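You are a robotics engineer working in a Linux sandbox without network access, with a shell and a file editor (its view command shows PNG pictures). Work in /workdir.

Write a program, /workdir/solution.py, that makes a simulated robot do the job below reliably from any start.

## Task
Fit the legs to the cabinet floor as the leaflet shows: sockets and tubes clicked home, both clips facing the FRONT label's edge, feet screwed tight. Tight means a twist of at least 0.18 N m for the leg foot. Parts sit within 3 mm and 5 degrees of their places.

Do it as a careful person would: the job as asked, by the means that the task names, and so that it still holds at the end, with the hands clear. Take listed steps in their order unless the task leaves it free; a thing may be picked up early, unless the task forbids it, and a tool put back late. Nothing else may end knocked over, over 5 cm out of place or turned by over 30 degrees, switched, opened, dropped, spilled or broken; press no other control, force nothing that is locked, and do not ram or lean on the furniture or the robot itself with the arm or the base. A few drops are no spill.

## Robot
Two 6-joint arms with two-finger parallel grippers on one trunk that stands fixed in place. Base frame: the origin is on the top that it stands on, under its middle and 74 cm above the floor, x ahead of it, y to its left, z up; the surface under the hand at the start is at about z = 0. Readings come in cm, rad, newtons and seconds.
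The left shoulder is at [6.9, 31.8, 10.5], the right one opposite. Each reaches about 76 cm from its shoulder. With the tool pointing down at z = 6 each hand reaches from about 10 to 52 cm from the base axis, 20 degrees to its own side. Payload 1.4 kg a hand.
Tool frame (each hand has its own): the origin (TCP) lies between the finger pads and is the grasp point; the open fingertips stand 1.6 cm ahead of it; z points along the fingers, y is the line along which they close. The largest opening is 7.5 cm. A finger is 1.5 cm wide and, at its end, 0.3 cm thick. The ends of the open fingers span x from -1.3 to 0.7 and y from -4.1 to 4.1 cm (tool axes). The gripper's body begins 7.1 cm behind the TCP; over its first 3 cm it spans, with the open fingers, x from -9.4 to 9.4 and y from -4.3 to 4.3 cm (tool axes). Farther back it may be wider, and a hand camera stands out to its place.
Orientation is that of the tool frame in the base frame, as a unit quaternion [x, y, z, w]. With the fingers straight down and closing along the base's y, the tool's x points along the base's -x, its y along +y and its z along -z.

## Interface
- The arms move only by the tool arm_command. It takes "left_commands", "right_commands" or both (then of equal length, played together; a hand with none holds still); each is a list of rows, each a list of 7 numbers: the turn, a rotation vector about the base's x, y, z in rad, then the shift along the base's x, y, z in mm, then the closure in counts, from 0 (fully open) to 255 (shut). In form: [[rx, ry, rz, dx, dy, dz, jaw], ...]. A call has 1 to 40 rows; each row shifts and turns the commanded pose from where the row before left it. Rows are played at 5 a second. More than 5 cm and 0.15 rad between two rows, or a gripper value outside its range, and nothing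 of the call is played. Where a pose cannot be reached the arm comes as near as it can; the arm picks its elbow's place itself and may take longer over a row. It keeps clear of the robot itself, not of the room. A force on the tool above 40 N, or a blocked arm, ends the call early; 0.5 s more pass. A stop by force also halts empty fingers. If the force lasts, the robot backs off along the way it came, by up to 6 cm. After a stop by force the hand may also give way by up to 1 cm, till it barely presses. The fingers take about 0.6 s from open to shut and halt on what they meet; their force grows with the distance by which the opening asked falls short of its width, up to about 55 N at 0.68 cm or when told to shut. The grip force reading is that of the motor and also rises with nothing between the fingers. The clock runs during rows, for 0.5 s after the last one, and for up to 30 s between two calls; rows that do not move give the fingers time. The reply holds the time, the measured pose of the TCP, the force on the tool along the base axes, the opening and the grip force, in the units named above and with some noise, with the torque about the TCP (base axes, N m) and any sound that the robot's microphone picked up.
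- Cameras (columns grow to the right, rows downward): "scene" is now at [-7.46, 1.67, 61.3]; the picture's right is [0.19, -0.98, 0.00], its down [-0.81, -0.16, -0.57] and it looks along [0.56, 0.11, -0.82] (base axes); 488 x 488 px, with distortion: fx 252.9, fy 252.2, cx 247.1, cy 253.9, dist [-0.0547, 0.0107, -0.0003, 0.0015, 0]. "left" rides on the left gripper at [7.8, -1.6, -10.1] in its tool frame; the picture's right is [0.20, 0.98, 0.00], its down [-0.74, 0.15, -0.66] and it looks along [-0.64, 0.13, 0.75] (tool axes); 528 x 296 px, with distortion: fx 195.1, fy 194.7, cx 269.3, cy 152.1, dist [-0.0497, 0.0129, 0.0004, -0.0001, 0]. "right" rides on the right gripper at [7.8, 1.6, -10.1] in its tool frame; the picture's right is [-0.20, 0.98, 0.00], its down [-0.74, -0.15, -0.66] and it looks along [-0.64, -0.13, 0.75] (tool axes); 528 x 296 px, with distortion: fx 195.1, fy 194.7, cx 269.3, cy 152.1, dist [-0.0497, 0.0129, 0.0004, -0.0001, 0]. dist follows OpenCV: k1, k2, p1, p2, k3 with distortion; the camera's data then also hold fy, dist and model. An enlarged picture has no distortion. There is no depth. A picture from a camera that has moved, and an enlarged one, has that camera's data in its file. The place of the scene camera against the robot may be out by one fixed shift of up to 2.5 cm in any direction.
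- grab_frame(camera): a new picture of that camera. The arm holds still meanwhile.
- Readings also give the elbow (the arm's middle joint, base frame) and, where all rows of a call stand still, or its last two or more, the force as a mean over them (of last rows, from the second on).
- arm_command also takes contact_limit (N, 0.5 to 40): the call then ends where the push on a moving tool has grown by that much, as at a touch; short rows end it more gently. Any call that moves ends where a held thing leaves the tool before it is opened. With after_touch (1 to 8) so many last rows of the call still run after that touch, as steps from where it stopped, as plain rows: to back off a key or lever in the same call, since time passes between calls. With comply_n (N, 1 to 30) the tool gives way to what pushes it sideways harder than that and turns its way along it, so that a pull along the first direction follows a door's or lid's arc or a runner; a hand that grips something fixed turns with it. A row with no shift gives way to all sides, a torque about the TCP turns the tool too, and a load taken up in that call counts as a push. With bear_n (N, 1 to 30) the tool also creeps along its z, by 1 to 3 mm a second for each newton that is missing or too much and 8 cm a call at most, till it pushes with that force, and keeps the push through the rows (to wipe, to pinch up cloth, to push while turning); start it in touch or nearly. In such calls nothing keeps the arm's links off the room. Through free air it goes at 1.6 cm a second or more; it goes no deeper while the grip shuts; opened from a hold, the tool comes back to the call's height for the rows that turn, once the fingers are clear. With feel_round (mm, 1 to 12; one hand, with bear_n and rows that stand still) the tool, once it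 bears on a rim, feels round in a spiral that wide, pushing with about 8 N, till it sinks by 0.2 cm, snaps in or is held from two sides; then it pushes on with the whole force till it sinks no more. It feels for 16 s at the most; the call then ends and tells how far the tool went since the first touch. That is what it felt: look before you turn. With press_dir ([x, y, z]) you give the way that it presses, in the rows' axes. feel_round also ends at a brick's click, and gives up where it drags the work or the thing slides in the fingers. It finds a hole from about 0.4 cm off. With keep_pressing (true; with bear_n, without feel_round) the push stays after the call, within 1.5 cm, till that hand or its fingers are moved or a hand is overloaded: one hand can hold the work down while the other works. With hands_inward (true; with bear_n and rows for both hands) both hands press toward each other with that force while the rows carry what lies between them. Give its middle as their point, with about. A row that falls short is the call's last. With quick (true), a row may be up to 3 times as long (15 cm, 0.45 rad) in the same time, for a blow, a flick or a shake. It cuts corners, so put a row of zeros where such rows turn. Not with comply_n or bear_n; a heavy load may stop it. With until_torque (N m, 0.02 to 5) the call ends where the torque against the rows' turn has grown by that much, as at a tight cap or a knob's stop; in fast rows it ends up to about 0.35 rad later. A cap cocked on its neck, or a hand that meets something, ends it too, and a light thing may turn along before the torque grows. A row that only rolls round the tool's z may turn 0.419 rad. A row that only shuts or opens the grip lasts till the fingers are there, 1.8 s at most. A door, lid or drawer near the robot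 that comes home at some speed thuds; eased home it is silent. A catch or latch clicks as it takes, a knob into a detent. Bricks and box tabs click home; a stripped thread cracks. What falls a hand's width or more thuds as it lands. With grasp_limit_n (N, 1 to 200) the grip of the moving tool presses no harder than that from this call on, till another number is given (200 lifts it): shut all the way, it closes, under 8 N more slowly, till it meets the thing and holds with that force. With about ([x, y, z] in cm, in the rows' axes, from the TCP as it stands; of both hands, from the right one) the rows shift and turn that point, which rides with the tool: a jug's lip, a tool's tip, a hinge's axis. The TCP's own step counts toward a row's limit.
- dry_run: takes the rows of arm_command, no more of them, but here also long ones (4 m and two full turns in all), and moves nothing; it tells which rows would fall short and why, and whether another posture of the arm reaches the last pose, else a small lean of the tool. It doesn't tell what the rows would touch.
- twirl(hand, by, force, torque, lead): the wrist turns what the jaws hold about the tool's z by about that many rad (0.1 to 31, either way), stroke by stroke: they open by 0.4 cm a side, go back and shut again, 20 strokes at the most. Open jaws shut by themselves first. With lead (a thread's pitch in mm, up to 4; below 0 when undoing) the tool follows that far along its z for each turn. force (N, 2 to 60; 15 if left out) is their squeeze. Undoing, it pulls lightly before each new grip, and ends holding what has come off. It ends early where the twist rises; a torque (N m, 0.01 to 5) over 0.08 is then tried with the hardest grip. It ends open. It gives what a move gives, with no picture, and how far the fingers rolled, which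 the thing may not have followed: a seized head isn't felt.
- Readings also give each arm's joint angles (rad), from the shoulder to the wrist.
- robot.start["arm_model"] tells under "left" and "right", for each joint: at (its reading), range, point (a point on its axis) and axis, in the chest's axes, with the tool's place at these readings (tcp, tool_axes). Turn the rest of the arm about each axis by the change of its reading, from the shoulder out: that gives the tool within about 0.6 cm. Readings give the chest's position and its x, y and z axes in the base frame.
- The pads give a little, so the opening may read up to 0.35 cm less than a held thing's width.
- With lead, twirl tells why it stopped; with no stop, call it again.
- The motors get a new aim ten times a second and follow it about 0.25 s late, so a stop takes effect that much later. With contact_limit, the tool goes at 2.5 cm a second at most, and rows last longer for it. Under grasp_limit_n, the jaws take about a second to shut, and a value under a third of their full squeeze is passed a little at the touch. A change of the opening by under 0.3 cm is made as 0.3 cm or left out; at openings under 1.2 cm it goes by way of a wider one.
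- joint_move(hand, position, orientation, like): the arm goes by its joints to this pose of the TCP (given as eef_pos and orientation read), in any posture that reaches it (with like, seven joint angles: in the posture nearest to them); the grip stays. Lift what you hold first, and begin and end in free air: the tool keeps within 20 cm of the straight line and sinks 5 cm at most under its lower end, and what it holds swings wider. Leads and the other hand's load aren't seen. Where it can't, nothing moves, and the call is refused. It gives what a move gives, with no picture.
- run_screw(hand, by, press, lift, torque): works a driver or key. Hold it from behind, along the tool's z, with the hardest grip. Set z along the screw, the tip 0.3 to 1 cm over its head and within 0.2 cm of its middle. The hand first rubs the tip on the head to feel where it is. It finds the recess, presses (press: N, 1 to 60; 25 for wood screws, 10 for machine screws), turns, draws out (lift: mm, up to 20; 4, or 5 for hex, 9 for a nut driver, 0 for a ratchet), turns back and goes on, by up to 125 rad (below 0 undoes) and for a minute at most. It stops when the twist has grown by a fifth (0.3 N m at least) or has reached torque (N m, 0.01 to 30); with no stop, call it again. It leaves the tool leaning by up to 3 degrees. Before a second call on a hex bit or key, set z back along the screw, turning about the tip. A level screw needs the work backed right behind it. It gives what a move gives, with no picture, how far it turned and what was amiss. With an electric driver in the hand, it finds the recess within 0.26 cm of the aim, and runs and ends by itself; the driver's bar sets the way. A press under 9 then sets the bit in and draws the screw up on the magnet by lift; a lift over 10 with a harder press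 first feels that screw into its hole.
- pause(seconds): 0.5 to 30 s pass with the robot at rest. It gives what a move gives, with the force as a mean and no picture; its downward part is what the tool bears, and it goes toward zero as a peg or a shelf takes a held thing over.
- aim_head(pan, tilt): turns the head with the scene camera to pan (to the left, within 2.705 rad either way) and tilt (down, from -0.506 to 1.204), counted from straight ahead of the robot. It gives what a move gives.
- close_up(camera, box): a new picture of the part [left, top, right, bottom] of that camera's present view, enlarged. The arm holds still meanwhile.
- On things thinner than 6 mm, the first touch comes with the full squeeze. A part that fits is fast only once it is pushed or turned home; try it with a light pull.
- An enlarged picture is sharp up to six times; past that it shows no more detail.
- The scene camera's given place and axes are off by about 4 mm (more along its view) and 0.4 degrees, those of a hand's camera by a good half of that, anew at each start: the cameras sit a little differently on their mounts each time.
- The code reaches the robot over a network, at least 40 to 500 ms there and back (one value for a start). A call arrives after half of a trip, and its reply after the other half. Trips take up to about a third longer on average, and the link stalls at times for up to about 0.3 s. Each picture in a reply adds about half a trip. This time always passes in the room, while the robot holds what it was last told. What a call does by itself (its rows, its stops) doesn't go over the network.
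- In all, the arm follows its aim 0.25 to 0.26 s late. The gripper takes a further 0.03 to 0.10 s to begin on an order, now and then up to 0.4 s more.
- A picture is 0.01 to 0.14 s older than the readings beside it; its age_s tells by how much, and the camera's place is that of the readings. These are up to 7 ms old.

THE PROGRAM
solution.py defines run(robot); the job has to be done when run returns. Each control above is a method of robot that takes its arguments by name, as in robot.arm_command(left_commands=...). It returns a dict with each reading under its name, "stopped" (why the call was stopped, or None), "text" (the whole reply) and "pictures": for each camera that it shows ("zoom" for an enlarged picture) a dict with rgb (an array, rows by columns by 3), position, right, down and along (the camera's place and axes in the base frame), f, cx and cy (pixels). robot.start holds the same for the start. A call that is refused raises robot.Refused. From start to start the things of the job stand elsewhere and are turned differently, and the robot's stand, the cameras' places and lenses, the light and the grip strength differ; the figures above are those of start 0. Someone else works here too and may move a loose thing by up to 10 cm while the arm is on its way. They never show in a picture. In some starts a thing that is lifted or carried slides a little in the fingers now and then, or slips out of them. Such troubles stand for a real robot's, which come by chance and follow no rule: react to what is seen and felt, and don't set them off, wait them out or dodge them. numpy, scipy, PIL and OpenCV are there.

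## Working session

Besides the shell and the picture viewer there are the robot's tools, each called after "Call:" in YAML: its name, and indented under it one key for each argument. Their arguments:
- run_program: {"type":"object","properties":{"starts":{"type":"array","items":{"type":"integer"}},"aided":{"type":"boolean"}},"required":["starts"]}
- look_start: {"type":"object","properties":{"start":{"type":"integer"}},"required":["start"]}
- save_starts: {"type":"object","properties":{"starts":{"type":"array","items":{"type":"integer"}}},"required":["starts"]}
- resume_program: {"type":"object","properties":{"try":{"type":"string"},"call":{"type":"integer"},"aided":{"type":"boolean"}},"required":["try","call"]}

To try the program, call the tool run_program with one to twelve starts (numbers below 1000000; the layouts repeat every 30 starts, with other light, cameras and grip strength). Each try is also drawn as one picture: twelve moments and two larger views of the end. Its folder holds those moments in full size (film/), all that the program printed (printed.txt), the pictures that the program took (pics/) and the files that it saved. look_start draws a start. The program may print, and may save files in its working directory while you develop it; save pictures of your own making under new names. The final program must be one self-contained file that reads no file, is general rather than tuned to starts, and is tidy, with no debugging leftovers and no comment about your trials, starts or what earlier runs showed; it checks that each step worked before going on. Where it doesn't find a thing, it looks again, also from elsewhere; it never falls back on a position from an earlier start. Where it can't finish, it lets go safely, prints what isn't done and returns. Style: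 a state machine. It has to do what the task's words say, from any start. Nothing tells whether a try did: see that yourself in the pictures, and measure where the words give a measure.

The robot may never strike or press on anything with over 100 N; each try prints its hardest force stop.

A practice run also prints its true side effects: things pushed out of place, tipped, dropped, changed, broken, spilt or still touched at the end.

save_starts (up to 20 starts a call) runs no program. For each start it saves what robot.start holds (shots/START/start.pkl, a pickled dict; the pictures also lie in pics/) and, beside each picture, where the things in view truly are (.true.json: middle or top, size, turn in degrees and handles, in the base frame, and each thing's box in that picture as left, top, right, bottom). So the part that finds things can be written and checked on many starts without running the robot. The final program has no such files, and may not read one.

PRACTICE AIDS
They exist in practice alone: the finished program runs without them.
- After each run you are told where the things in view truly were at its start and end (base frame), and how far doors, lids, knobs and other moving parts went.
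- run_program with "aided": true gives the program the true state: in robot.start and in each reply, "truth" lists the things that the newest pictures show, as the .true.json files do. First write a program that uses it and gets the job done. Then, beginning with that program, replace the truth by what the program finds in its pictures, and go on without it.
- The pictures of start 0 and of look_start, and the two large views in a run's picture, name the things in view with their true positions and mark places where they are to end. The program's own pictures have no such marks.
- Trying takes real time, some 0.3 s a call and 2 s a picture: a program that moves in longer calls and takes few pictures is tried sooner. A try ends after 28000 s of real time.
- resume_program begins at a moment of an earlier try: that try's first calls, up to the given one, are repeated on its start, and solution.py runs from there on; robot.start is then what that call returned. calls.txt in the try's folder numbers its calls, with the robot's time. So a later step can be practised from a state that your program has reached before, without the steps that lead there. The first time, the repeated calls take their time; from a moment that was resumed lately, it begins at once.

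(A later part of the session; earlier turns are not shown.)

```bash
cd /workdir && ls tools src && wc -l src/*.py && awk 'length>120' src/*.py | head && cat tools/e24.py && cat tools/lib.py && cat tools/mk.sh
```

```text
src:
a_head.py
b_kin.py
c_view.py
d_shape.py
e_parts.py
f_arm.py
g_calib.py
h_find.py
i_plan.py
j_eyes.py
k_job.py
z_run.py

tools:
_a.py
an1.py
an10.py
an11.py
an12.py
an13.py
an14.py
an15.py
an16.py
an17.py
an18.py
an2.py
an20.py
an21.py
an22.py
an23.py
an24.py
an25.py
an26.py
an27.py
an28.py
an29.py
an3.py
an30.py
an31.py
an32.py
an33.py
an4.py
an5.py
an6.py
an7.py
an8.py
an9.py
dev.py
e1.py
e10.py
e11.py
e12.py
e13.py
e14.py
e2.py
e20.py
e21.py
e22.py
e23.py
e24.py
e3.py
e4.py
e5.py
e6.py
e7.py
e8.py
e9.py
exp_base.py
exp_guard.py
kin0.py
lib.py
mc.py
mk.sh
reach.py
refine.py
show.py
sub.py
sum.py
surv.py
t12.py
t13.py
t14.py
t15.py
t16.py
t17.py
t18.py
t19.py
t20.py
t21.py
t22.py
t23.py
t24.py
t25.py
t26.py
t27.py
t28.py
t29.py
t30.py
t31.py
t32.py
t33.py
t34.py
t35.py
t36.py
t37.py
t38.py
t39.py
t40.py
t41.py
t42.py
t43.py
t44.py
t45.py
tdrop.py
tfind.py
tile.py
tplan.py
truth.py
tside.py
tsite.py
   115 src/a_head.py
    72 src/b_kin.py
    96 src/c_view.py
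   330 src/d_shape.py
   188 src/e_parts.py
   235 src/f_arm.py
    57 src/g_calib.py
   240 src/h_find.py
   485 src/i_plan.py
   129 src/j_eyes.py
   583 src/k_job.py
     5 src/z_run.py
  2535 total
from sub import sub
s=open('/workdir/src/h_find.py').read(); a=s.index("    ticks, poses = np.arange(-0.75, 0.76, 0.15), []"); b=s.index("    return best_placed(view, part.shape, poses, 2.5")
sub('h_find.py',s[a:b],"""    if part.kind.round:
        count = np.arange(440)
        turns = turn_about(UP, 2.39996 * count) @ turn_about(LEFT, np.arccos(1 - (2 * count + 1) / len(count)))
    else:
        leans = grid(*[np.arange(-0.45, 0.46, 0.15)] * 3)
        turns = part.pose.R @ turn(leans[np.linalg.norm(leans, axis=1) < 0.5])
    poses = [Pose(R) @ Pose(None, -part.shape.middle) for R in turns]
    poses = [pose.shifted(view.on_level(view.project(part.middle), level - lowest(pose)))
             for pose in poses for level in (0, BOARD_TOP)]
""")
sub('h_find.py','''"""The pose and the match of a part that may lean on something, or lie on top of it, near where it was seen."""''',
'''"""The pose and the match of a part that may lean on something, or lie on top of it, near where it was seen.
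    A round part is tried with its axis in every direction."""''')
sub('k_job.py',"""        self.travel(arm, arm.angles_for(tool.shifted(UP * (3.0 if self.stand else part.kind.depth + 2))))
""","""        over = arm.angles_for(tool.shifted(UP * (3.0 if self.stand else part.kind.depth + 2)))
        self.travel(arm, self.around(arm).lifted(over, TUBE_SLIDE * (part.kind is TUBE)))
""")
sub('k_job.py',"CLIP_TOLERANCE = math.radians(3)\n","CLIP_TOLERANCE = math.radians(3)\nTUBE_SLIDE = 1.2  # A tube can slide farther in the fingers than the other parts, so it is brought in higher.\n")
import glob,os
_src=''.join(open(f).read() for f in sorted(glob.glob('/workdir/src/[a-y]_*.py')))
open('/tmp/libsrc.py','w').write(_src)
exec(compile(_src,'/tmp/libsrc.py','exec'))
import pickle,json,sys,time
np.set_printoptions(precision=3,suppress=True,linewidth=170)
from tile import tile
def readpose(e,h): return Pose(Rotation.from_quat(e['read'][h+'_orientation']).as_matrix(),e['read'][h+'_eef_pos'])
def draw(view,bodies,screens=(),scale=1,gamma=0.7,col=(0,0,255),gap=4,im=None):
    if im is None:
        im=(255*(view.rgb[...,::-1]/255.)**gamma).astype(np.uint8)
        im=cv2.resize(im,None,fx=scale,fy=scale,interpolation=cv2.INTER_CUBIC)
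    if bodies:
        p,d=seen_edges(view,bodies,screens,gap)
        for u in (view.project(p)+.5)*scale-.5: im[int(round(u[1])),int(round(u[0]))]=col; im[int(round(u[1])),int(round(u[0]))+1]=col if scale>1 else im[int(round(u[1])),int(round(u[0]))+1]
    return im
def kins():
    d=pickle.load(open('/workdir/shots/1/start.pkl','rb'))
    return {h:Kinematics(d['arm_model'][h],[0,0,10.5]) for h in HANDS}
def perr(A,B):
    "A relative to B in world axes: mm, deg"
    return np.r_[(A.p-B.p)*10,np.degrees(rotvec(A.R@B.R.T))]
_G=globals()
class _U(pickle.Unpickler):
    def find_class(s,m,n): return _G[n] if n in _G and not m.startswith(('numpy','builtins')) else super().find_class(m,n)
    def persistent_load(s,n): return None if n=='robot' else eval(n,_G)
def unp(pattern):
    return _U(open(sorted(glob.glob('/workdir/runs/'+pattern))[0],'rb')).load()
def crop(view,bodies,screens=(),size=700,r=None,dots=True,gamma=0.6):
    b=bodies[0]; c=view.project(b.middle); r=r or b.shape.radius*view.scale_at(b.middle)*1.05; k=size/2/r
    M=np.array([[k,0,size/2-k*c[0]],[0,k,size/2-k*c[1]]])
    im=cv2.warpAffine((255*(view.rgb[...,::-1]/255.)**gamma).astype(np.uint8),M,(size,size),flags=cv2.INTER_CUBIC)
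    if dots:
        p,d=seen_edges(view,bodies,screens,5)
        for u in view.project(p)@M[:,:2].T+M[:,2]: cv2.circle(im,(int(round(u[0])),int(round(u[1]))),1,(0,0,255),-1)
    return im
#!/bin/bash
# mk.sh ['python lines'] : dev build;  mk.sh final : clean build
cd /workdir
if [ "$1" = final ]; then cat src/[a-z]_*.py > solution.py; else (cat src/[a-y]_*.py tools/dev.py; echo "$1") > solution.py; fi
python3 -c "import ast;ast.parse(open('solution.py').read())"
```

```bash
cd /workdir && cat src/h_find.py
```

```text
# ---------------------------------------------------------------- finding things in pictures

WORK_AREA = np.array([[-6.0, -95.0], [74.0, 95.0]])
MAP_SCALE = 3.0
PART_SCALE = 8.0
LEAST_SCORE, GOOD_MATCH = 0.48, 0.62


def resized(view, factor):
    method = cv2.INTER_AREA if factor < 1 else cv2.INTER_CUBIC
    rgb = cv2.resize(view.rgb, None, fx=factor, fy=factor, interpolation=method)
    (f, fy), (cx, cy) = view.focal * factor, (view.centre + 0.5) * factor - 0.5
    right, down, along = view.pose.R.T
    return View(dict(rgb=rgb, right=right, down=down, along=along, position=view.pose.p,
                     f=f, fy=fy, cx=cx, cy=cy, dist=view.dist))


def map_of(views, level):
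    """The work area at one level as if seen from far above, pieced together from the views."""
    (near, right), (far, left) = WORK_AREA
    xs, ys = np.arange(far, near, -1 / MAP_SCALE), np.arange(left, right, -1 / MAP_SCALE)
    points = grid(xs, ys, [level]).reshape(len(xs), -1, 3)
    best = np.argmax([unit(points - view.pose.p) @ view.pose.axis for view in views], 0)
    rgb = np.choose(best[..., None], [view.sample(view.rgb, view.project(points)) for view in views])
    return View(dict(rgb=rgb, right=-LEFT, down=-AHEAD, along=-UP, position=UP * (level + 1e4), f=1e4 * MAP_SCALE,
                     cx=left * MAP_SCALE, cy=far * MAP_SCALE))


def flat_slack(shift, yaw, height=0.0, tilt=0.0):
    return [shift, shift, height, tilt, tilt, yaw]


def guess_board(chart):
    """The board's rough pose, from its yellow face and the blue FRONT label on it."""
    warmth, greenness, _ = np.moveaxis(chart.colours - chart.wood, 2, 0)
    patches, _ = ndimage.label(ndimage.binary_opening(warmth + 1.5 * greenness > 0.35, iterations=2))
    label, guesses = grid(*np.linspace(*FRONT_LABEL, 8).T, [0]), []
    for patch in 1 + np.nonzero(np.bincount(patches.ravel())[1:] > 450 * MAP_SCALE ** 2)[0]:
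        outline = chart.on_level(np.argwhere(patches == patch)[:, ::-1], BOARD_TOP)
        middle, sides, angle = cv2.minAreaRect(outline[:, :2].astype(np.float32))
        if np.abs(np.sort(sides) - (26, 40)).max() < 5:
            yaw = math.radians(angle + 90 * (sides[0] > sides[1]))
            guesses += [upright([*middle, BOARD_TOP], yaw + flip) for flip in (0, np.pi)]
    blueness = [np.mean(chart.sample(warmth, chart.project(guess(label))) < -0.75) for guess in guesses]
    return guesses[np.argmax(blueness)] if guesses and max(blueness) > 0.15 else None


def best_placed(view, shape, poses, reach, slack, screens=(), count=4, allowed=lambda pose: True):
    """Tries the shape near each of the poses and returns the allowed pose that matches best, with its match."""
    starts = []
    for pose in poses:
        fit = Fit([view], [Body(shape, pose)], pose, slack, screens)
        starts += [(score, fit.motion_of(state) @ pose) for score, state in fit.starts(view, reach, 2)]
    starts = [pose for _, pose in sorted(starts, key=lambda start: -start[0]) if allowed(pose)]
    fits = [Fit([view], [Body(shape, pose)], pose, slack, screens).refine() for pose in starts[:count]]
    ends = [(fit.motion @ fit.frame, fit.match) for fit in fits if fit.count > 50]
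    return max((end for end in ends if allowed(end[0])), key=lambda end: end[1], default=(None, 0.0))


def find_holder(views, world):
    """The block with four holes, which is not to be mistaken for a drawing on the leaflet."""
    def in_the_open(pose):
        return unhidden(views[0].pose.p, pose.p[None], [Body(LEAFLET, world.leaflet)])[0]

    poses = [upright([*WORK_AREA.mean(0), HOLDER_TOP], yaw) for yaw in np.radians(np.arange(0, 90, 5))]
    pose, match = best_placed(map_of(views, HOLDER_TOP), HOLDER, poses, WORK_AREA[1, 1] * MAP_SCALE,
                              flat_slack(200, 0.05), count=6, allowed=in_the_open)
    return pose if match > 0.35 else world.holder


def find_propped(view, part, screens):
    """The pose and the match of a part that may lean on something, or lie on top of it, near where it was seen.
    A round part is tried with its axis in every direction."""
    def lowest(pose):
        return pose(part.shape.corners)[:, 2].min()

    if part.kind.round:
        count = np.arange(440)
        turns = turn_about(UP, 2.39996 * count) @ turn_about(LEFT, np.arccos(1 - (2 * count + 1) / len(count)))
    else:
        leans = grid(*[np.arange(-0.45, 0.46, 0.15)] * 3)
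        turns = part.pose.R @ turn(leans[np.linalg.norm(leans, axis=1) < 0.5])
    poses = [Pose(R) @ Pose(None, -part.shape.middle) for R in turns]
    poses = [pose.shifted(view.on_level(view.project(part.middle), level - lowest(pose)))
             for pose in poses for level in (0, BOARD_TOP)]
    return best_placed(view, part.shape, poses, 2.5 * view.scale_at(part.middle), [1, 1, 1, 0.15, 0.15, 0.15], screens,
                       count=10, allowed=lambda pose: -1.2 < lowest(pose) < BOARD_TOP + 1.5)


def find_leaflet(view, board):
    places = grid([42, 52, 62], [-15, -5, 5, 15], np.arange(-0.21, 0.22, 0.07))
    poses = [upright([x, board.p[1] + y, 0], yaw) for x, y, yaw in places]
    pose, match = best_placed(view, LEAFLET, poses, 9 * view.scale_at(poses[0].p), flat_slack(30, 0.05))
    return pose if match > 0.5 else None


class PartFinder:
    """Explains the patches of a picture that are grey, not wooden, by parts in their resting postures."""

    def __init__(self, view, world, screens, known, around, area=WORK_AREA):
        factor = PART_SCALE / view.scale_at(around)
        self.view = resized(view, min(factor, 1.5))
        self.world, self.screens = world, list(screens)
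        warmth, greenness, brightness = np.moveaxis(self.view.colours, 2, 0)
        self.tone = brightness / self.view.wood[2]
        self.grey = (warmth < self.view.wood[0] - 0.19) & (warmth > -0.3) & (np.abs(greenness) < 0.25)
        self.hidden = np.zeros_like(self.grey)
        for screen in self.screens:
            if screen.shape not in (BOARD, HOLDER):
                self.hidden |= screen.silhouette(self.view, 4)
        printed = Body(BOARD_PRINT, world.board).silhouette(self.view) & ~self.on_board_face()
        self.open = self.grey & ~self.hidden & ~printed & ~self.wide_patches()
        ground = self.ground(3.0)[..., :2]
        self.searched = ((ground > area[0]) & (ground < area[1])).all(2)
        for part in known:
            self.claim(part)

    def ground(self, level):
        width, height = self.view.size
        return self.view.on_level(grid(np.arange(height), np.arange(width))[:, ::-1], level).reshape(height, width, 3)

    def on_board_face(self):
        x, y, _ = np.moveaxis(self.world.board.inv()(self.ground(BOARD_TOP)), 2, 0)
        return (np.abs(x) < 12.7) & (np.abs(y) < 19.7) & ((np.abs(y) > 5.8) | (x > 4.3) | (np.abs(x + 4.65) < 4.35))

    def wide_patches(self):
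        """Pale areas that are too wide for a part."""
        disc = cv2.getStructuringElement(cv2.MORPH_ELLIPSE, (int(7 * PART_SCALE) | 1,) * 2)
        pale = (self.grey & (self.tone > 1.1)).astype(np.uint8)
        return ndimage.binary_dilation(cv2.morphologyEx(pale, cv2.MORPH_OPEN, disc), iterations=4) & (self.tone > 1.0)

    def claim(self, part):
        covered = part.silhouette(self.view)
        self.screens.append(part)
        self.hidden |= covered
        self.open &= ~ndimage.binary_dilation(covered, iterations=4)

    def find(self, kinds, limit=25, least=LEAST_SCORE):
        found = []
        for _ in range(limit):
            density = cv2.GaussianBlur(self.open.astype(np.float32), (0, 0), 1.1 * PART_SCALE) * self.searched
            row, column = np.unravel_index(np.argmax(density), density.shape)
            if density[row, column] < 0.42:
                break
            part = self.explain(np.array([column, row]), kinds, least)
            if part:
                found.append(part)
                self.claim(part)
            rows, columns = np.indices(density.shape)
            self.open &= np.hypot(rows - row, columns - column) > 1.5 * PART_SCALE
        return found

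    def explain(self, seed, kinds, least):
        """The part that best accounts for the patch round this pixel, if any does."""
        near = tuple(slice(max(0, c - 8), c + 9) for c in seed[::-1])
        tones = self.tone[near][self.open[near]]
        kinds = [kind for kind in kinds if kind.likeness(tones).mean() > 0.15] if len(tones) else []
        best = None
        for rank in range(3):
            for part in [part for kind in kinds for part in self.starts(kind, kind.postures[rank], seed)]:
                self.polish(part)
                part.score -= 0.03 * rank
                if part.score > (best.score if best else least):
                    best = part
            if best and best.score > 0.72:
                break
        return best

    def starts(self, kind, posture, seed):
        """Where near the seed the kind's edges match best in this posture, and where when it is turned round."""
        height = posture(kind.shape.middle)[2]
        level = self.world.level(self.view.on_level(seed, height + BOARD_TOP))
        spot = self.view.on_level(seed, height + level) - UP * height
        reach = int(0.8 * kind.shape.radius * self.view.scale_at(spot))
        starts = []
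        for yaw in np.arange(0, 6.2, np.pi / 14) if kind.has_yaw(posture) else [0.0]:
            part = Part(kind, upright(spot, yaw) @ posture)
            points, directions = seen_edges(self.view, [part], gap=3.0)
            if len(points) >= 25:
                scores = shift_scores(self.view, *edge_pixels(self.view, points, directions), reach, 1.5)
                scores += 0.3 * self.fill_scores(part, reach) - 0.3
                row, column = np.unravel_index(np.argmax(scores), scores.shape)
                pixel = seed + np.array([column, row]) - reach
                ground = self.world.level(self.view.on_level(pixel, height + level))
                base = self.view.on_level(pixel, height + ground) - UP * height
                starts.append((scores[row, column], yaw, Part(kind, upright(base, yaw) @ posture)))
        starts = sorted((start for start in starts if start[0] > 0.07), key=lambda start: -start[0])
        turned = [start for start in starts if abs(wrap(start[1] - starts[0][1])) > 2.5]
        return [start[2] for start in starts[:2] + turned[:1]]

    def fill_scores(self, part, reach):
        """How much of the part's outline is filled with unexplained grey, for each shift of up to reach pixels."""
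        covered = part.silhouette(self.view).astype(np.float32)
        left, top, width, height = cv2.boundingRect(covered.astype(np.uint8))
        filled = np.pad(self.open + 0.7 * self.hidden, reach, constant_values=0.7).astype(np.float32)
        filled = filled[top:top + height + 2 * reach, left:left + width + 2 * reach]
        return cv2.matchTemplate(filled, covered[top:top + height, left:left + width], cv2.TM_CCORR) / covered.sum()

    def polish(self, part):
        """Fits the part closely and scores it by its edges and by how much of its outline has its colour."""
        slack = flat_slack(1.5, 0.2 if part.kind.has_yaw(part.pose) else 0, 0.25)
        fit = Fit([self.view], [part], Pose(None, part.middle), slack, self.screens).refine((7, 5, 3, 2))
        part.pose = fit.motion @ part.pose
        covered = part.silhouette(self.view, 1)
        inside = ndimage.binary_erosion(covered, iterations=2) & ~self.hidden
        whole = len(part.shape.edges(part.pose.inv()(self.view.pose.p), 0.3)[0])
        shown = len(seen_edges(self.view, [part], self.screens, 0.3 * self.view.scale_at(part.middle))[0])
        crowded = any(screen.gap(part.corners).min() < -1.3 for screen in self.screens)
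        if crowded or shown < 0.45 * whole or inside.sum() < 20 or part.middle[0] > WORK_AREA[1, 0] - 6:
            return
        colour = part.kind.likeness(np.median(self.tone[inside])) * self.grey[inside].mean() ** 2
        part.score = colour * fit.match * min(1.0, shown / whole + 0.15)


def find_parts(tiles, world, screens):
    """The parts on a survey's tiles, each a spot and a view. A tile first answers for the area nearest to its spot;
    what is missing then is sought on the whole tiles."""
    spots, parts = np.array([spot[:2] for spot, _ in tiles]), []
    for overlap in (1, 20):
        for spot, view in tiles:
            halfway, offset = (spots + spot[:2]) / 2, spots - spot[:2]
            area = (np.where(offset < -1, halfway - overlap, WORK_AREA[0]).max(0),
                    np.where(offset > 1, halfway + overlap, WORK_AREA[1]).min(0))
            known = [part for part in parts if part.score > GOOD_MATCH]
            kinds = KINDS if overlap == 1 else world.missing(known)
            if kinds:
                parts = merged(world, parts + PartFinder(view, world, screens, known, spot, area).find(kinds))
    return parts


def merged(world, parts):
    """The best of the sightings of each part, and no more parts than are still needed."""
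    kept = []
    for part in sorted(parts, key=lambda part: -part.score):
        rivals = kept + [other for other in world.dismissed
                         if other.kind is part.kind and other.score + 0.08 > part.score]
        if part.kind in world.missing(kept) and all(other.gap(part.middle[None])[0] > 0.8 for other in rivals):
            kept.append(part)
    return kept
```

```bash
cd /workdir && cat src/k_job.py
```

```text
# ---------------------------------------------------------------- the job

MOST_SETBACKS, MOST_STEPS, MOST_CARRIES, MOST_STROKES = 25, 400, 4, 24
THREAD_LEAD = 0.3 / (2 * np.pi)
RISING_TWIST, LEAST_TWIST, TIGHT_TWIST = 0.28, 0.52, 0.95
CLIP_TOLERANCE = math.radians(3)
TUBE_SLIDE = 1.2  # A tube can slide farther in the fingers than the other parts, so it is brought in higher.


class Job:
    """A state machine. Each state is a method that does one step, checks it, and returns the next state."""

    def __init__(self, robot):
        self.link, self.world = Link(robot), World()
        self.arms = {side: Arm(self.link, side) for side in HANDS}
        self.eyes = Eyes(self.link, self.arms, self.world)
        self.planner = Planner(self.world, self.arms)
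        self.calibration = self.calibrated = self.wides = self.tiles = self.robot_in_survey = self.unseen = None
        self.arm = self.sent_to = self.seat = self.part = None
        self.take = self.stand = self.hold = self.origin = self.goal = None
        self.setbacks = self.searches = self.carries = 0

    def run(self, state):
        for _ in range(MOST_STEPS):
            try:
                state = state()
            except Trouble as trouble:
                state = self.retry(trouble, self.recover)
            if state is None:
                return
        self.give_up()

    def retry(self, reason, state=None):
        """Notes a setback and the pose that the hand was sent to, and returns the state to go on with."""
        print(f"Setback: {reason}")
        self.setbacks += 1
        if self.arm:
            self.arm.mishaps.append(self.sent_to)
        return self.give_up if self.setbacks >= MOST_SETBACKS else state or self.choose

    # ---- moves that several states use

    def around(self, arm):
        if self.calibrated:
            return self.planner.around(arm)
        return self.planner.around(arm, floor=10.0, margin=3.0)

    def load(self):
        """Points on the held part, in the tool's frame, with the room that they need."""
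        if self.hold is None:
            return ()
        points = self.hold(self.part.shape.corners[::3])
        return np.c_[points, np.full(len(points), 0.5)]

    def park(self, arm):
        if not arm.is_near(arm.rest_angles) and not arm.is_near(STOWED_ANGLES):
            arm.follow(self.around(arm).route(arm.rest_angles, arm.width, self.load() if arm is self.arm else ()))

    def stow(self, arm):
        """Folds an arm back, out of the head's sight."""
        if arm.is_near(STOWED_ANGLES):
            return
        if self.world.board:
            self.park(arm)
        else:
            arm.follow(arm.rows_through([arm.angles, Surroundings(arm).lifted(arm.angles, 10)]))
        arm.swing(RAISED_ANGLES, STOWED_ANGLES)

    def travel(self, arm, q, opening=None):
        for other in self.arms.values():
            if other is not arm:
                self.park(other)
        self.arm, self.sent_to = arm, arm.kin.forward(q)
        if arm.is_near(STOWED_ANGLES):
            arm.swing(RAISED_ANGLES)
        arm.follow(self.around(arm).route(q, opening or arm.width, self.load()), opening)

    def let_go(self, rise=HOVER):
        """Opens the hand and draws it straight up."""
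        arm = self.arm
        arm.set_opening(opening_for(arm.width), rows=3)
        self.hold = None
        arm.go_straight(arm.pose.shifted(UP * rise))

    def draw_back(self, height):
        """Raises the hand, which leans outward where it does not get so high otherwise."""
        arm = self.arm
        arm.follow(arm.rows_through([arm.angles, self.around(arm).lifted(arm.angles, height)], step=2.0))

    def put_down(self, tool):
        """Lowers the held part, near this pose of the tool, till it bears on something, and lets go."""
        arm = self.arm
        arm.go_straight(tool.shifted(UP * 0.8), step=1.2)
        for height in np.arange(0.4, -1.3, -0.3):
            arm.step_to(tool.shifted(UP * height))
            if height < 0.2 and self.height_over(tool) > height + 0.25:
                break
        arm.exert(arm.angles, 0.0)
        self.let_go()

    def come_down(self, tool, within):
        """Brings the open hand over this pose, and then straight down to it."""
        arm = self.arm
        arm.go_straight(tool.shifted(UP * (HOVER - 0.8)), tool.shifted(UP * 0.6), step=1.6)
        arm.settle(tool.shifted(UP * 0.4), 2 * within, tries=2)
        if arm.settle(tool, within, tries=3) > 0.45:
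            arm.aim = None
            if arm.settle(tool, 2 * within) > 0.6:
                raise Trouble(f"the {arm.side} hand did not get down to the {self.seat.kind.name}")

    def close_on(self, pose):
        """Comes down on the part at this pose and grips it."""
        self.come_down(pose @ self.take.tool, 0.18)
        self.arm.grip(self.take.width)
        self.hold = self.take.tool.inv()

    def sight_site(self, point, without=None):
        """Where the hand sees the board against where it is thought to be; None if it has moved, and is known anew."""
        held = [Body(self.part.shape, self.arm.pose @ self.hold)] if self.hold else []
        site = self.eyes.site(self.arm, point, held, without)
        if site is None:
            raise Trouble(f"the {self.arm.side} hand does not see the board where it was")
        if np.linalg.norm(site(point) - point) < 1.8:
            return site
        seen = site @ self.world.board
        self.world.board = upright([*seen.p[:2], BOARD_TOP], seen.yaw)
        return None

    def tool_at(self, target):
        """The tool's pose that has the held part at the target; a round part is not turned about its axis."""
        part = self.arm.pose @ self.hold
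        if self.part.kind.round:
            target = Pose(turn_between(part.axis, target.axis) @ part.R, target.p)
        return target @ self.hold.inv()

    def height_over(self, tool):
        return (self.arm.pose.p - tool.p)[2]

    # ---- states: finding out where things are

    def find_board(self):
        wides = []
        for y in (self.world.board.p[1] if self.world.board else 0, 40, -40):
            wides.append(self.eyes.face(np.array([30, y, 0])))
            guess = guess_board(map_of(wides, BOARD_TOP))
            if guess:
                return guess
        raise Trouble("the cabinet floor is not in sight")

    def refit_board(self, guess):
        view = self.eyes.zoom("scene", guess.p, 25)
        bodies = [body.moved(guess @ self.world.board.inv()) for body in self.world.assembly()]
        fit = Fit([view], bodies, guess, flat_slack(2, 0.05), self.eyes.robot_bodies())
        if fit.search(25).match < 0.55:
            raise Trouble("the cabinet floor cannot be made out")
        self.world.board = fit.motion @ guess

    def survey(self):
        for arm in self.arms.values():
            self.stow(arm)
        guess = self.find_board()
        if self.calibrated:
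            self.refit_board(guess)
        else:
            self.calibration = Calibration(self.eyes, guess)
            self.calibration.solve()
            self.calibration.add("scene", self.eyes.wide["scene"])
            if not self.calibration.add("scene", self.eyes.zoom("scene", guess.p, 25)):
                raise Trouble("the cabinet floor cannot be made out")
        self.wides, self.tiles = [], []
        for y in guess.p[1] + np.array([42, 12, -18, -48]):
            self.wides.append(self.eyes.face(np.array([28, y, 0])))
            self.tiles += [(spot, self.eyes.zoom("scene", spot, 25)) for spot in grid([15, 48], [y], [2])]
        self.robot_in_survey = self.eyes.robot_bodies()
        return self.take_stock if self.calibrated else self.calibrate

    def locate_leaflet(self):
        """Finds the leaflet; where none is seen, the room behind the board is kept clear all the same."""
        board = self.world.board
        found = (find_leaflet(self.eyes.placed("scene", self.wides[k]), board) for k in (1, 2))
        self.world.leaflet = next(filter(None, found), upright([board.p[0] + 16, board.p[1], 0]))

    def calibrate(self):
        for view in self.wides:
            self.calibration.add("scene", view, self.robot_in_survey)
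        self.world.board = self.calibration.board
        self.locate_leaflet()
        for arm in self.arms.values():
            sightings = 0
            for q in self.planner.calibration_tour(arm, self.around(arm)):
                self.travel(arm, q, FULL_OPENING)
                sightings += self.calibration.add(arm.side, self.eyes.look(arm.side), [self.eyes.fingers(arm, 0.4)])
                self.world.board = self.calibration.board
            if sightings < 4:
                raise Trouble(f"the {arm.side} hand saw the cabinet floor only {sightings} times")
        self.calibrated = True
        return self.take_stock

    def take_stock(self):
        world, robot = self.world, self.robot_in_survey
        self.locate_leaflet()
        world.holder = find_holder([self.eyes.placed("scene", view) for view in self.wides], world)
        tiles = [(spot, self.eyes.placed("scene", view)) for spot, view in self.tiles]
        world.parts = find_parts(tiles, world, world.assembly() + world.furniture() + robot)
        self.unseen = Unseen(world)
        self.unseen.strike(self.wides[1].pose.p, robot)
        self.searches = 0
        return self.choose

    def search(self):
        """Looks with a hand's camera where missing parts may be."""
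        self.searches += 1
        arm, q = self.planner.next_outlook(self.unseen, self.arm)
        self.travel(arm, q, FULL_OPENING)
        camera = self.eyes.placed(arm.side, self.eyes.wide[arm.side]).pose
        found = self.eyes.parts(arm, self.world.missing(self.world.parts), camera.p + 32 * camera.axis)
        self.world.parts = merged(self.world, self.world.parts + found)
        self.unseen.strike(camera.p, self.eyes.robot_bodies(), camera)
        return self.choose

    def choose(self):
        world = self.world
        self.seat = seat = next((seat for seat in world.seats if seat.state != "fast"), None)
        if seat is None:
            return self.inspect
        if seat.state == "loose":
            return self.screw if seat.kind is FOOT else self.square_clip if world.is_covered(seat) else self.regrip
        at_hand = [part for part in world.parts if part.kind is seat.kind]
        if world.missing(world.parts) and self.searches < (4 if at_hand else 14):
            return self.search
        if not at_hand:
            world.dismissed.clear()
            raise Trouble(f"no {seat.kind.name} is in sight")
        if self.part not in at_hand:
            self.part = self.planner.choose_part(seat)
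        plan = self.planner.plan_pick(self.part, seat)
        if plan is None:
            clearing = self.planner.plan_clearing(self.part)
            if clearing is None:
                return self.shift
            self.part, self.seat, plan = clearing
        self.take, self.stand = plan
        return self.pick

    # ---- states: handling a part

    def approach(self):
        """Goes over the part and looks at it. Returns where it is seen; None if it has moved, and is known anew."""
        arm, part = self.take.arm, self.part
        self.travel(arm, arm.angles_for((part.pose @ self.take.tool).shifted(UP * HOVER)), self.take.opening)
        seen, match = self.eyes.part(arm, part)
        if match < GOOD_MATCH:
            for other in self.eyes.parts(arm, [part.kind], part.middle, without=part):
                pose, other_match = self.eyes.part(arm, other, without=part)
                if other_match > match + 0.04:
                    seen, match = pose, other_match
        if match < 0.45:
            self.world.dismiss(part)
            raise Trouble(f"the {part.kind.name} is no longer at {part.middle.round(1)}")
        change = seen @ part.pose.inv()
        if np.linalg.norm(change(part.middle) - part.middle) < 1.6 and np.linalg.norm(rotvec(change.R)) < 0.25:
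            return seen
        part.pose = seen
        return None

    def lift_part(self):
        self.world.parts.remove(self.part)
        self.origin, self.carries = self.arm.pose, 0
        self.arm.go_straight(self.origin.shifted(UP * HOVER))

    def pick(self):
        seen = self.approach()
        if seen is None:
            return self.choose
        self.close_on(seen)
        self.lift_part()
        return self.carry

    def shift(self):
        """Moves a part that lies awkwardly to a free place, and lets it fall into a better posture there."""
        self.take, goal = self.planner.plan_shift(self.part)
        if goal is None:
            self.world.dismiss(self.part)
            raise Trouble(f"no hand can take the {self.part.kind.name} at {self.part.middle.round(1)}")
        arm, seen = self.take.arm, self.approach()
        if seen is None:
            return self.choose
        self.come_down(seen @ self.take.tool, 0.3)
        arm.set_opening(0, grasp_limit_n=30)
        if arm.width < 1.0:
            raise Trouble(f"the {arm.side} hand closed beside the {self.part.kind.name}")
        self.take, self.hold, self.stand = self.take._replace(width=arm.width), self.take.tool.inv(), None
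        self.lift_part()
        self.travel(arm, arm.angles_for(goal.shifted(UP * 3.0)))
        self.put_down(goal)
        return self.survey

    def carry(self):
        """Takes the held part over its seat, or over a stand where it can be taken anew."""
        arm, part, width = self.arm, self.part, self.take.width
        self.carries += 1
        if self.carries > MOST_CARRIES:
            return self.put_back
        tool = self.planner.plan_put(arm, part, self.hold, width, None if self.stand else self.seat, self.stand)
        if tool is None:
            tool, self.stand = self.planner.plan_set_down(arm, part, self.hold, width, self.seat)
        if tool is None:
            return self.put_back
        over = arm.angles_for(tool.shifted(UP * (3.0 if self.stand else part.kind.depth + 2)))
        self.travel(arm, self.around(arm).lifted(over, TUBE_SLIDE * (part.kind is TUBE)))
        return self.set_down if self.stand else self.align

    def hold_has_changed(self):
        """Measures the hold anew, and tells whether the part has slid so far that the plan for it is void."""
        if not self.arm.holds(self.take.width):
            raise Trouble(f"the {self.part.kind.name} has left the {self.arm.side} hand")
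        before, self.hold = self.hold, self.eyes.held(self.arm, self.part.kind, self.hold)
        change = self.hold @ before.inv()
        return np.linalg.norm(change.p) > 1.2 or np.linalg.norm(rotvec(change.R)) > 0.15

    def set_down(self):
        arm, part = self.arm, self.part
        if self.hold_has_changed():
            return self.carry
        site = self.eyes.site(arm, self.stand.p, [Body(part.shape, arm.pose @ self.hold)])
        usable = site and np.linalg.norm(site(self.stand.p) - self.stand.p) < 1.5
        tool = self.tool_at(site @ self.stand if usable else self.stand)
        self.put_down(tool)
        part.pose, self.stand = self.stand, None
        self.world.parts.append(part)
        return self.choose

    def put_back(self):
        """Lets a part that cannot be placed as it is held down where it came from."""
        lowest = (self.origin @ self.hold)(self.part.shape.corners)[:, 2].min()
        tool = self.origin.shifted(UP * (self.world.level(self.origin.p) - lowest))
        self.travel(self.arm, self.arm.angles_for(tool.shifted(UP * 3.0)))
        self.put_down(tool)
        return self.survey

    def align(self):
        """Brings the held part over its seat, by what the hand's camera sees of both."""
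        arm, kind = self.arm, self.part.kind
        for _ in range(4):
            home = self.world.board @ self.seat.home
            site = None if self.hold_has_changed() else self.sight_site(home(UP * kind.depth))
            if site is None:
                return self.carry
            self.goal = self.tool_at(site @ home)
            error = self.goal @ arm.pose.inv()
            near = np.linalg.norm((self.goal.p - arm.pose.p)[:2]) < 0.5 and np.linalg.norm(rotvec(error.R)) < 0.04
            arm.go_straight(self.goal.shifted(UP * (kind.depth + 0.9)), step=1.0)
            if near:
                return self.insert
        raise Trouble(f"the {kind.name} could not be brought over its seat")

    def enter(self, goal):
        """Lowers the held part in small steps, each mending the last one's error; tells whether it found the way in."""
        arm, kind = self.arm, self.part.kind
        way_in = min(1.0, kind.depth - kind.loose)
        inside = goal.shifted(UP * (kind.depth - way_in))
        arm.step_to(goal.shifted(UP * (kind.depth + 0.5)))
        for _ in range(4):
            arm.step_to(goal.shifted(UP * (kind.depth + 0.2)))
            if np.linalg.norm((arm.pose.p - goal.p)[:2]) < 0.13:
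                break
        for share in (0.2, 0.6, 1.0):
            level = goal.shifted(UP * (kind.depth - share * way_in))
            arm.step_to(level)
            if self.height_over(level) > 0.3:
                break
        if self.height_over(inside) > 0.45 * way_in:
            arm.bear([arm.angles_for(inside)] * 2, 4.0)
        return self.height_over(inside) <= 0.45 * way_in

    def slide_down(self):
        """Slides a part that has found the way in down to where it rests, wiggling it if it sticks."""
        arm, rest = self.arm, self.goal.shifted(UP * (self.part.kind.loose - 0.1))
        if self.height_over(rest) > 0.38:
            arm.bear(arm.straight_path(rest, step=0.7), 2.0)
        for radius, push in ((0.2, 5.0), (0.4, 8.0)):
            if self.height_over(rest) > 0.38:
                circle = [rest.shifted(radius * turn_about(UP, angle) @ AHEAD) for angle in np.arange(0, 7, 0.7)]
                arm.bear([arm.angles_for(pose) for pose in circle + [rest]], push)
        return self.height_over(rest) <= 0.38

    def insert(self):
        arm, seat, kind = self.arm, self.seat, self.part.kind
        self.link.sounds.clear()
        asides = [np.zeros(3), *(0.33 * turn_about(UP, np.radians([0, 180, 60, 240, 120, 300])) @ AHEAD)]
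        self.goal = next(filter(self.enter, map(self.goal.shifted, asides)), None)
        if self.goal is None or not self.slide_down() or not arm.holds(self.take.width):
            raise Trouble(f"{seat} did not go in")
        seat.state = "loose"
        if kind is CLIP:
            return self.set_clip
        if kind is not FOOT and press_costs(arm, self.goal[None], spare=0.04)[0] < NO_WAY:
            return self.press
        arm.exert(arm.angles, 0.0)
        self.let_go()
        return self.choose

    def regrip(self):
        """Takes a part anew where it sits, to push it home or to turn it."""
        seat = self.seat
        self.part = Part(seat.kind, self.world.board @ seat.pose)
        self.take = self.planner.plan_regrip(seat, self.part.pose)
        arm = self.take.arm
        self.travel(arm, arm.angles_for((self.part.pose @ self.take.tool).shifted(UP * HOVER)), self.take.opening)
        site = self.sight_site(self.part.middle, without=seat)
        if site is None:
            return self.regrip
        height, yaw = self.sight_seated(site)
        home = site @ self.world.board @ seat.home
        self.close_on(home @ upright(UP * height, yaw))
        self.goal = home @ self.take.tool
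        self.link.sounds.clear()
        return self.set_clip if seat.kind is CLIP else self.press

    def sight_seated(self, site):
        seat, arm = self.seat, self.arm
        middle = (site @ self.world.board @ seat.pose)(seat.kind.shape.middle)
        view = self.eyes.zoom(arm.side, middle, seat.kind.shape.radius + 1.5)
        height, yaw, match = self.eyes.seated(view, seat, site, [self.eyes.fingers(arm)])
        if match < 0.4:
            seat.state = "empty"
            raise Trouble(f"{seat} is not in its seat")
        return height, yaw

    def press(self):
        """Pushes a socket or a tube down, harder and harder, till it clicks."""
        arm, q = self.arm, self.arm.angles_for(self.goal)
        for force in PRESS_FORCES:
            if self.link.heard_snap() or arm.exert(q, force)["stopped"]:
                break
        arm.exert(q, 0.0)
        self.let_go()
        if not self.link.heard_snap():
            return self.retry(f"{self.seat} did not click")
        self.seat.state = "fast"
        return self.choose

    def set_clip(self):
        """Seats the clip on the tube's collar, facing the front, and looks at it."""
        arm, seat = self.arm, self.seat
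        arm.bear(arm.straight_path(self.goal), 6.0)
        arm.exert(arm.angles, 0.0)
        self.let_go(CLIP.depth + 1.5)
        height, seat.yaw = self.sight_seated(self.sight_site((self.world.board @ seat.home).p, without=seat) or Pose())
        if abs(seat.yaw) > CLIP_TOLERANCE or height > 0.2:
            return self.retry(f"{seat} is not home yet")
        seat.state = "fast"
        return self.choose

    def square_clip(self):
        """Turns a clip that has crept round under its foot to the front again; the inspection checks it.
        The hand aims a little past square, since the plate has play between the fingers."""
        seat, board = self.seat, self.world.board
        self.take = self.planner.plan_squaring(seat)
        arm, turned = self.take.arm, board @ seat.pose @ self.take.tool
        square = board @ seat.home @ upright(None, -np.sign(seat.yaw) * 0.04) @ self.take.tool
        self.travel(arm, arm.angles_for(turned.shifted(UP * HOVER)), self.take.opening)
        site = self.sight_site((board @ seat.home).p, without=seat)
        if site is None:
            return self.square_clip
        self.come_down(site @ turned, 0.3)
        arm.go_straight(site @ square)
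        arm.settle(site @ square, 0.1)
        arm.grip(self.take.width, 12)
        self.let_go()
        seat.state = "fast"
        return self.choose

    def screw(self):
        """Turns a foot down, stroke by stroke, till it stops; tightens it, and looks whether it is down."""
        seat = self.seat
        arm, lean, first, last = self.planner.plan_strokes(seat)
        centre = (self.world.board @ seat.home)(UP * FOOT.grips[0].height)
        start = Pose(tool_turn(first, lean), centre)
        self.travel(arm, self.around(arm).lifted(arm.angles_for(start.shifted(UP * FOOT.loose)), 4.0), FULL_OPENING)
        site = self.sight_site(centre, without=seat)
        if site is None:
            return self.screw
        tight = self.turn_down(site @ start, first - last, self.sight_seated(site)[0])
        arm.set_opening(FULL_OPENING, rows=2)
        self.draw_back(4.0)
        if self.sight_seated(self.sight_site(centre, without=seat) or Pose())[0] > 0.17 or not tight:
            return self.retry(f"{seat} is not tight yet")
        seat.state = "fast"
        return self.choose

    def turn_down(self, start, sweep, height):
        """Turns a foot that stands so high clockwise, in strokes that begin at start; tells whether it came to a stop.
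        The strokes are quick while the foot is surely free, and then feel for its stop.
        Each shows where the foot's axis truly is, since the hand turns about it."""
        arm, turned = self.arm, 0.0

        def stroke(end, sink, step):
            shares = eased(math.ceil(abs(end - turned) / step + 2))
            tools = Pose(turn_about(-UP, turned + shares * (end - turned)) @ start.R,
                         start.p + np.outer(np.maximum(height - shares * sink, 0), UP))
            return [arm.angles_for(tools[k]) for k in range(len(shares))]

        self.come_down(start.shifted(UP * height), 0.4)
        for _ in range(MOST_STROKES):
            sink = THREAD_LEAD * (sweep - turned)
            free = height - sink > 0.12
            arm.grip(FOOT.grips[0].width, 22)
            gripped, pace = arm.pose, dict(quick=True) if free else dict(until_torque=0.35)
            stopped = arm.bear(stroke(sweep, sink, 0.26 if free else 0.135), 3.0, **pace)["stopped"]
            if (stopped or arm.read("moment")[2] > RISING_TWIST) and self.tighten():
                return True
            reached = sweep / 2 + wrap(-Pose(arm.pose.R @ start.R.T).yaw - sweep / 2)
            if not stopped and reached - turned > 1.5:
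                start.p[:2] += np.clip(0.8 * (turning_point(gripped, arm.pose) - start.p[:2]), -0.35, 0.35)
            height, turned = height - THREAD_LEAD * (reached - turned), reached
            arm.set_opening(FULL_OPENING, rows=2)
            if height < -0.45:
                break
            back = 0.0 if sweep - turned < 0.6 else turned
            arm.follow(stroke(back, 0.0, 0.26), quick=True)
            turned = back
        return False

    def tighten(self):
        """Twists the foot with the hardest grip, and tells whether it held against the twist."""
        arm = self.arm
        arm.grip(FOOT.grips[0].width)
        for _ in range(5):
            arm.exert(arm.angles, 6.0, TIGHT_TWIST)
            if not RISING_TWIST < arm.read("moment")[2] < LEAST_TWIST:
                break
        tight = arm.read("moment")[2] >= LEAST_TWIST
        arm.exert(arm.angles, 0.0)
        return tight

    # ---- states: ending and mending

    def inspect(self):
        """With the hands clear, looks at each leg's foot and clip."""
        world = self.world
        for arm in self.arms.values():
            self.park(arm)
        self.refit_board(self.find_board())
        robot = self.eyes.robot_bodies()
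        for leg, hole in enumerate(world.board(HOLES)):
            view = self.eyes.zoom("scene", hole + UP * 6, 8)
            site = Fit([view], world.assembly(), Pose(None, hole), LOCAL_SLACK, robot).search(15).motion
            for seat in world.seats:
                if seat.leg == leg and seat.kind in (CLIP, FOOT):
                    height, seat.yaw, match = self.eyes.seated(view, seat, site, robot)
                    if match > 0.45 and (height > 0.3 or abs(seat.yaw) > CLIP_TOLERANCE):
                        seat.state = "loose"
                        return self.retry(f"{seat} has not stayed home")
        print("Done: all four legs are fitted.")
        return None

    def recover(self):
        """Gets the hand clear after a setback. A part that is still held is carried on; else all is looked at anew."""
        arm = self.arm
        if arm is None:
            return self.survey
        if self.hold and arm.holds(self.take.width) and self.seat.state == "empty":
            self.draw_back(self.part.kind.depth + 2)
            return self.carry
        self.hold = None
        if not arm.is_near(STOWED_ANGLES):
            arm.set_opening(max(arm.width, self.take.opening if self.take else 0), rows=2)
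            self.draw_back(HOVER)
        return self.survey

    def give_up(self):
        try:
            if self.hold and self.seat.state == "empty" and self.arm.holds(self.take.width):
                self.put_back()
            if self.arm and self.arm.jaw > 250:
                self.let_go()
            for arm in self.arms.values() if self.world.board else ():
                self.park(arm)
        except Trouble as trouble:
            print(f"The hands could not be cleared: {trouble}")
        print("Not done: " + ", ".join(str(seat) for seat in self.world.seats if seat.state != "fast") + ".")
```

```bash
cd /workdir && cat src/j_eyes.py; ls runs/052_start151/pics | sed -n '/47[0-9]/p'; grep -n "propped" -r src
```

```text
# ---------------------------------------------------------------- looking

LOCAL_SLACK = [0.6, 0.6, 0.6, 0.02, 0.02, 0.02]


class Eyes:
    """The three cameras. What a hand's camera finds is given in that arm's own reckoning of where it is."""

    def __init__(self, link, arms, world):
        self.link, self.arms, self.world = link, arms, world
        self.head_shift, self.head_error = np.zeros(3), Pose()
        self.wide = {camera: link.picture(camera) for camera in ("scene", *HANDS)}
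        for side, arm in arms.items():
            told = Pose(Rotation.from_quat(arm.read("orientation")).as_matrix(), arm.read("eef_pos"))
            arm.mount = told.inv() @ self.wide[side].told

    def placed(self, camera, view):
        arm = self.arms.get(camera)
        if arm:
            view.pose = arm.pose @ arm.mount @ arm.mount_error
        else:
            view.pose = view.told.shifted(self.head_shift) @ self.head_error
        return view

    def look(self, camera):
        self.wide[camera] = self.placed(camera, self.link.picture(camera))
        return self.wide[camera]

    def zoom(self, camera, point, radius):
        wide = self.placed(camera, self.wide[camera])
        half = min(radius * wide.scale_at(point), wide.size.min() / 2 - 1)
        middle = np.clip(wide.project(point), half, wide.size - half)
        return self.placed(camera, self.link.picture(camera, [*(middle - half), *(middle + half)]))

    def face(self, point):
        """Turns the head toward a point and takes a picture."""
        x, y, z = point - self.wide["scene"].told.p * [1, 0, 1]
        self.link.call("aim_head", pan=math.atan2(y, x), tilt=min(1.2, math.atan2(-z, math.hypot(x, y))))
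        return self.look("scene")

    def fingers(self, arm, margin=0.3):
        return Body(gripper_shape(arm.width, margin), arm.pose)

    def robot_bodies(self):
        return POLE + [body for arm in self.arms.values()
                       for body in (*arm_base(arm.kin), *arm_links(arm.kin, arm.angles), self.fingers(arm))]

    def screens(self, arm, point, without=None):
        """The fingers, and what stands near enough to the point to hide it from the hand's camera."""
        near = [body for body in self.world.bodies(without)
                if np.linalg.norm(body.middle - point) < 22 and body.shape.radius < 8]
        return [self.fingers(arm), *near]

    def part(self, arm, part, without=None):
        """Where a part that is expected under the hand is, and how well it matches."""
        view = self.zoom(arm.side, part.middle, part.shape.radius + 2.5)
        screens, has_yaw = self.screens(arm, part.middle, without or part), part.kind.has_yaw(part.pose)
        fit = Fit([view], [part], Pose(None, part.middle), flat_slack(1.5, 0.4 * has_yaw, 0.5, 0.015), screens)
        yaws = np.arange(-0.63, 0.64, 0.09) if has_yaw else [0]
        fit.search(2 * view.scale_at(part.middle), [[0, 0, 0, 0, 0, yaw] for yaw in yaws], count=6 if has_yaw else 3)
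        match = fit.match * (fit.count > 50)
        if match < GOOD_MATCH:
            pose, propped_match = find_propped(view, part, screens)
            if propped_match > max(GOOD_MATCH, match + 0.1):
                return pose, propped_match
        return fit.motion @ part.pose, match

    def parts(self, arm, kinds, around, without=None):
        """The parts in the hand's whole picture that are not known yet. Each likely patch is looked at closely."""
        world, view, found = self.world, self.look(arm.side), []
        screens = world.assembly() + world.furniture() + self.robot_bodies()
        known = [part for part in world.parts if part is not without]
        for patch in PartFinder(view, world, screens, known, around).find(kinds, 10, least=0.25):
            if np.linalg.norm(patch.middle - view.pose.p) < 50:
                close, area = self.zoom(arm.side, patch.middle, 8), patch.middle[:2] + [[-4], [4]]
                finder = PartFinder(close, world, screens, known + found, patch.middle, area)
                for part in finder.find(kinds, 3, least=0.25):
                    if part.score < LEAST_SCORE:
                        part.pose, match = self.part(arm, part, without)
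                        part.score = LEAST_SCORE * (match > GOOD_MATCH)
                    found += [part] * bool(part.score)
        return found

    def held(self, arm, kind, hold):
        """The held part's pose in the tool's frame."""
        part = Body(kind.shape, arm.pose @ hold)
        view, fingers = self.zoom(arm.side, part.middle, kind.shape.radius + 1.2), [self.fingers(arm, 0.15)]
        scale, skew = view.scale_at(part.middle), 0.03 if kind.round else 0.06
        fit = Fit([view], [part], arm.pose, [0.5, 0.3, 0.5, skew, 0.08, skew], fingers).search(0.7 * scale)
        if fit.match < 0.75:
            slid = Fit([view], [part], arm.pose, [1.5, 0.3, 1.5, skew, 0.3, 3 * skew], fingers)
            leans = [[0, 0, 0, 0, lean, 0] for lean in np.arange(-0.6, 0.61, 0.075)]
            slid.search(2.2 * scale, leans, count=8, reaches=(12, 8, 5, 3, 2))
            fit = slid if slid.match > fit.match + 0.04 else fit
        if fit.match < 0.4:
            raise Trouble(f"the {kind.name} in the {arm.side} hand cannot be made out")
        return arm.pose.inv() @ fit.motion @ part.pose

    def site(self, arm, point, screens=(), without=None):
        """The motion that takes the board and its legs to where the hand sees them, or None."""
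        views = [self.look(arm.side), self.zoom(arm.side, point, 6.5)]
        screens, bodies = [self.fingers(arm, 0.4), *screens, *self.world.parts], self.world.assembly(without)
        if without:
            screens.append(Body(without.kind.shape, self.world.board @ without.pose))
        for far in (False, True):
            fit = Fit(views, bodies, Pose(None, point), flat_slack(4, 0.15, 0.6, 0.02) if far else LOCAL_SLACK, screens)
            if far:
                yaws = [[0, 0, 0, 0, 0, yaw] for yaw in np.arange(-0.2, 0.21, 0.04)]
                fit.search(70, yaws, count=5, reaches=(12, 8, 5, 3, 2))
            else:
                fit.scan(1.35)
            board, *legs = [body.moved(fit.motion) for body in bodies]
            outline = Fit(views, [board], board.pose, np.zeros(6), screens + legs).refine((3,))
            if fit.count > 60 and fit.match > 0.48 and (outline.match > 0.62 or outline.count < 25):
                return fit.motion
        return None

    def seated(self, view, seat, site, screens):
        """How high over its home a seat's part is seen, how far it is turned, and how well it matches."""
        kind, home, best = seat.kind, site @ self.world.board @ seat.home, (0.0, 0.0, 0.0)
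        screens = [body.moved(site) for body in self.world.assembly(seat)] + list(screens)
        slack, yaws = flat_slack(0.06, 0.5 * (not kind.round), 1.0, 0.01), [0, -0.2, 0.2, -0.45, 0.45]
        for height, yaw in grid(np.unique([0, kind.loose / 2, kind.loose]), [0] if kind.round else yaws):
            fit = Fit([view], [Body(kind.shape, home)], home, slack, screens)
            fit.state = np.array([0, 0, height, 0, 0, yaw])
            fit.refine((10, 6, 4, 3, 2))
            best = max(best, (fit.match * (fit.count > 25), fit.state[2], fit.state[5]))
        return best[1], best[2], best[0]
471_scene.json
471_scene.png
472_zoom.json
472_zoom.png
473_zoom.json
473_zoom.png
477_zoom.json
477_zoom.png
478_right.json
478_right.png
479_zoom.json
479_zoom.png
src/h_find.py:72:def find_propped(view, part, screens):
src/j_eyes.py:64:            pose, propped_match = find_propped(view, part, screens)
src/j_eyes.py:65:            if propped_match > max(GOOD_MATCH, match + 0.1):
src/j_eyes.py:66:                return pose, propped_match
```

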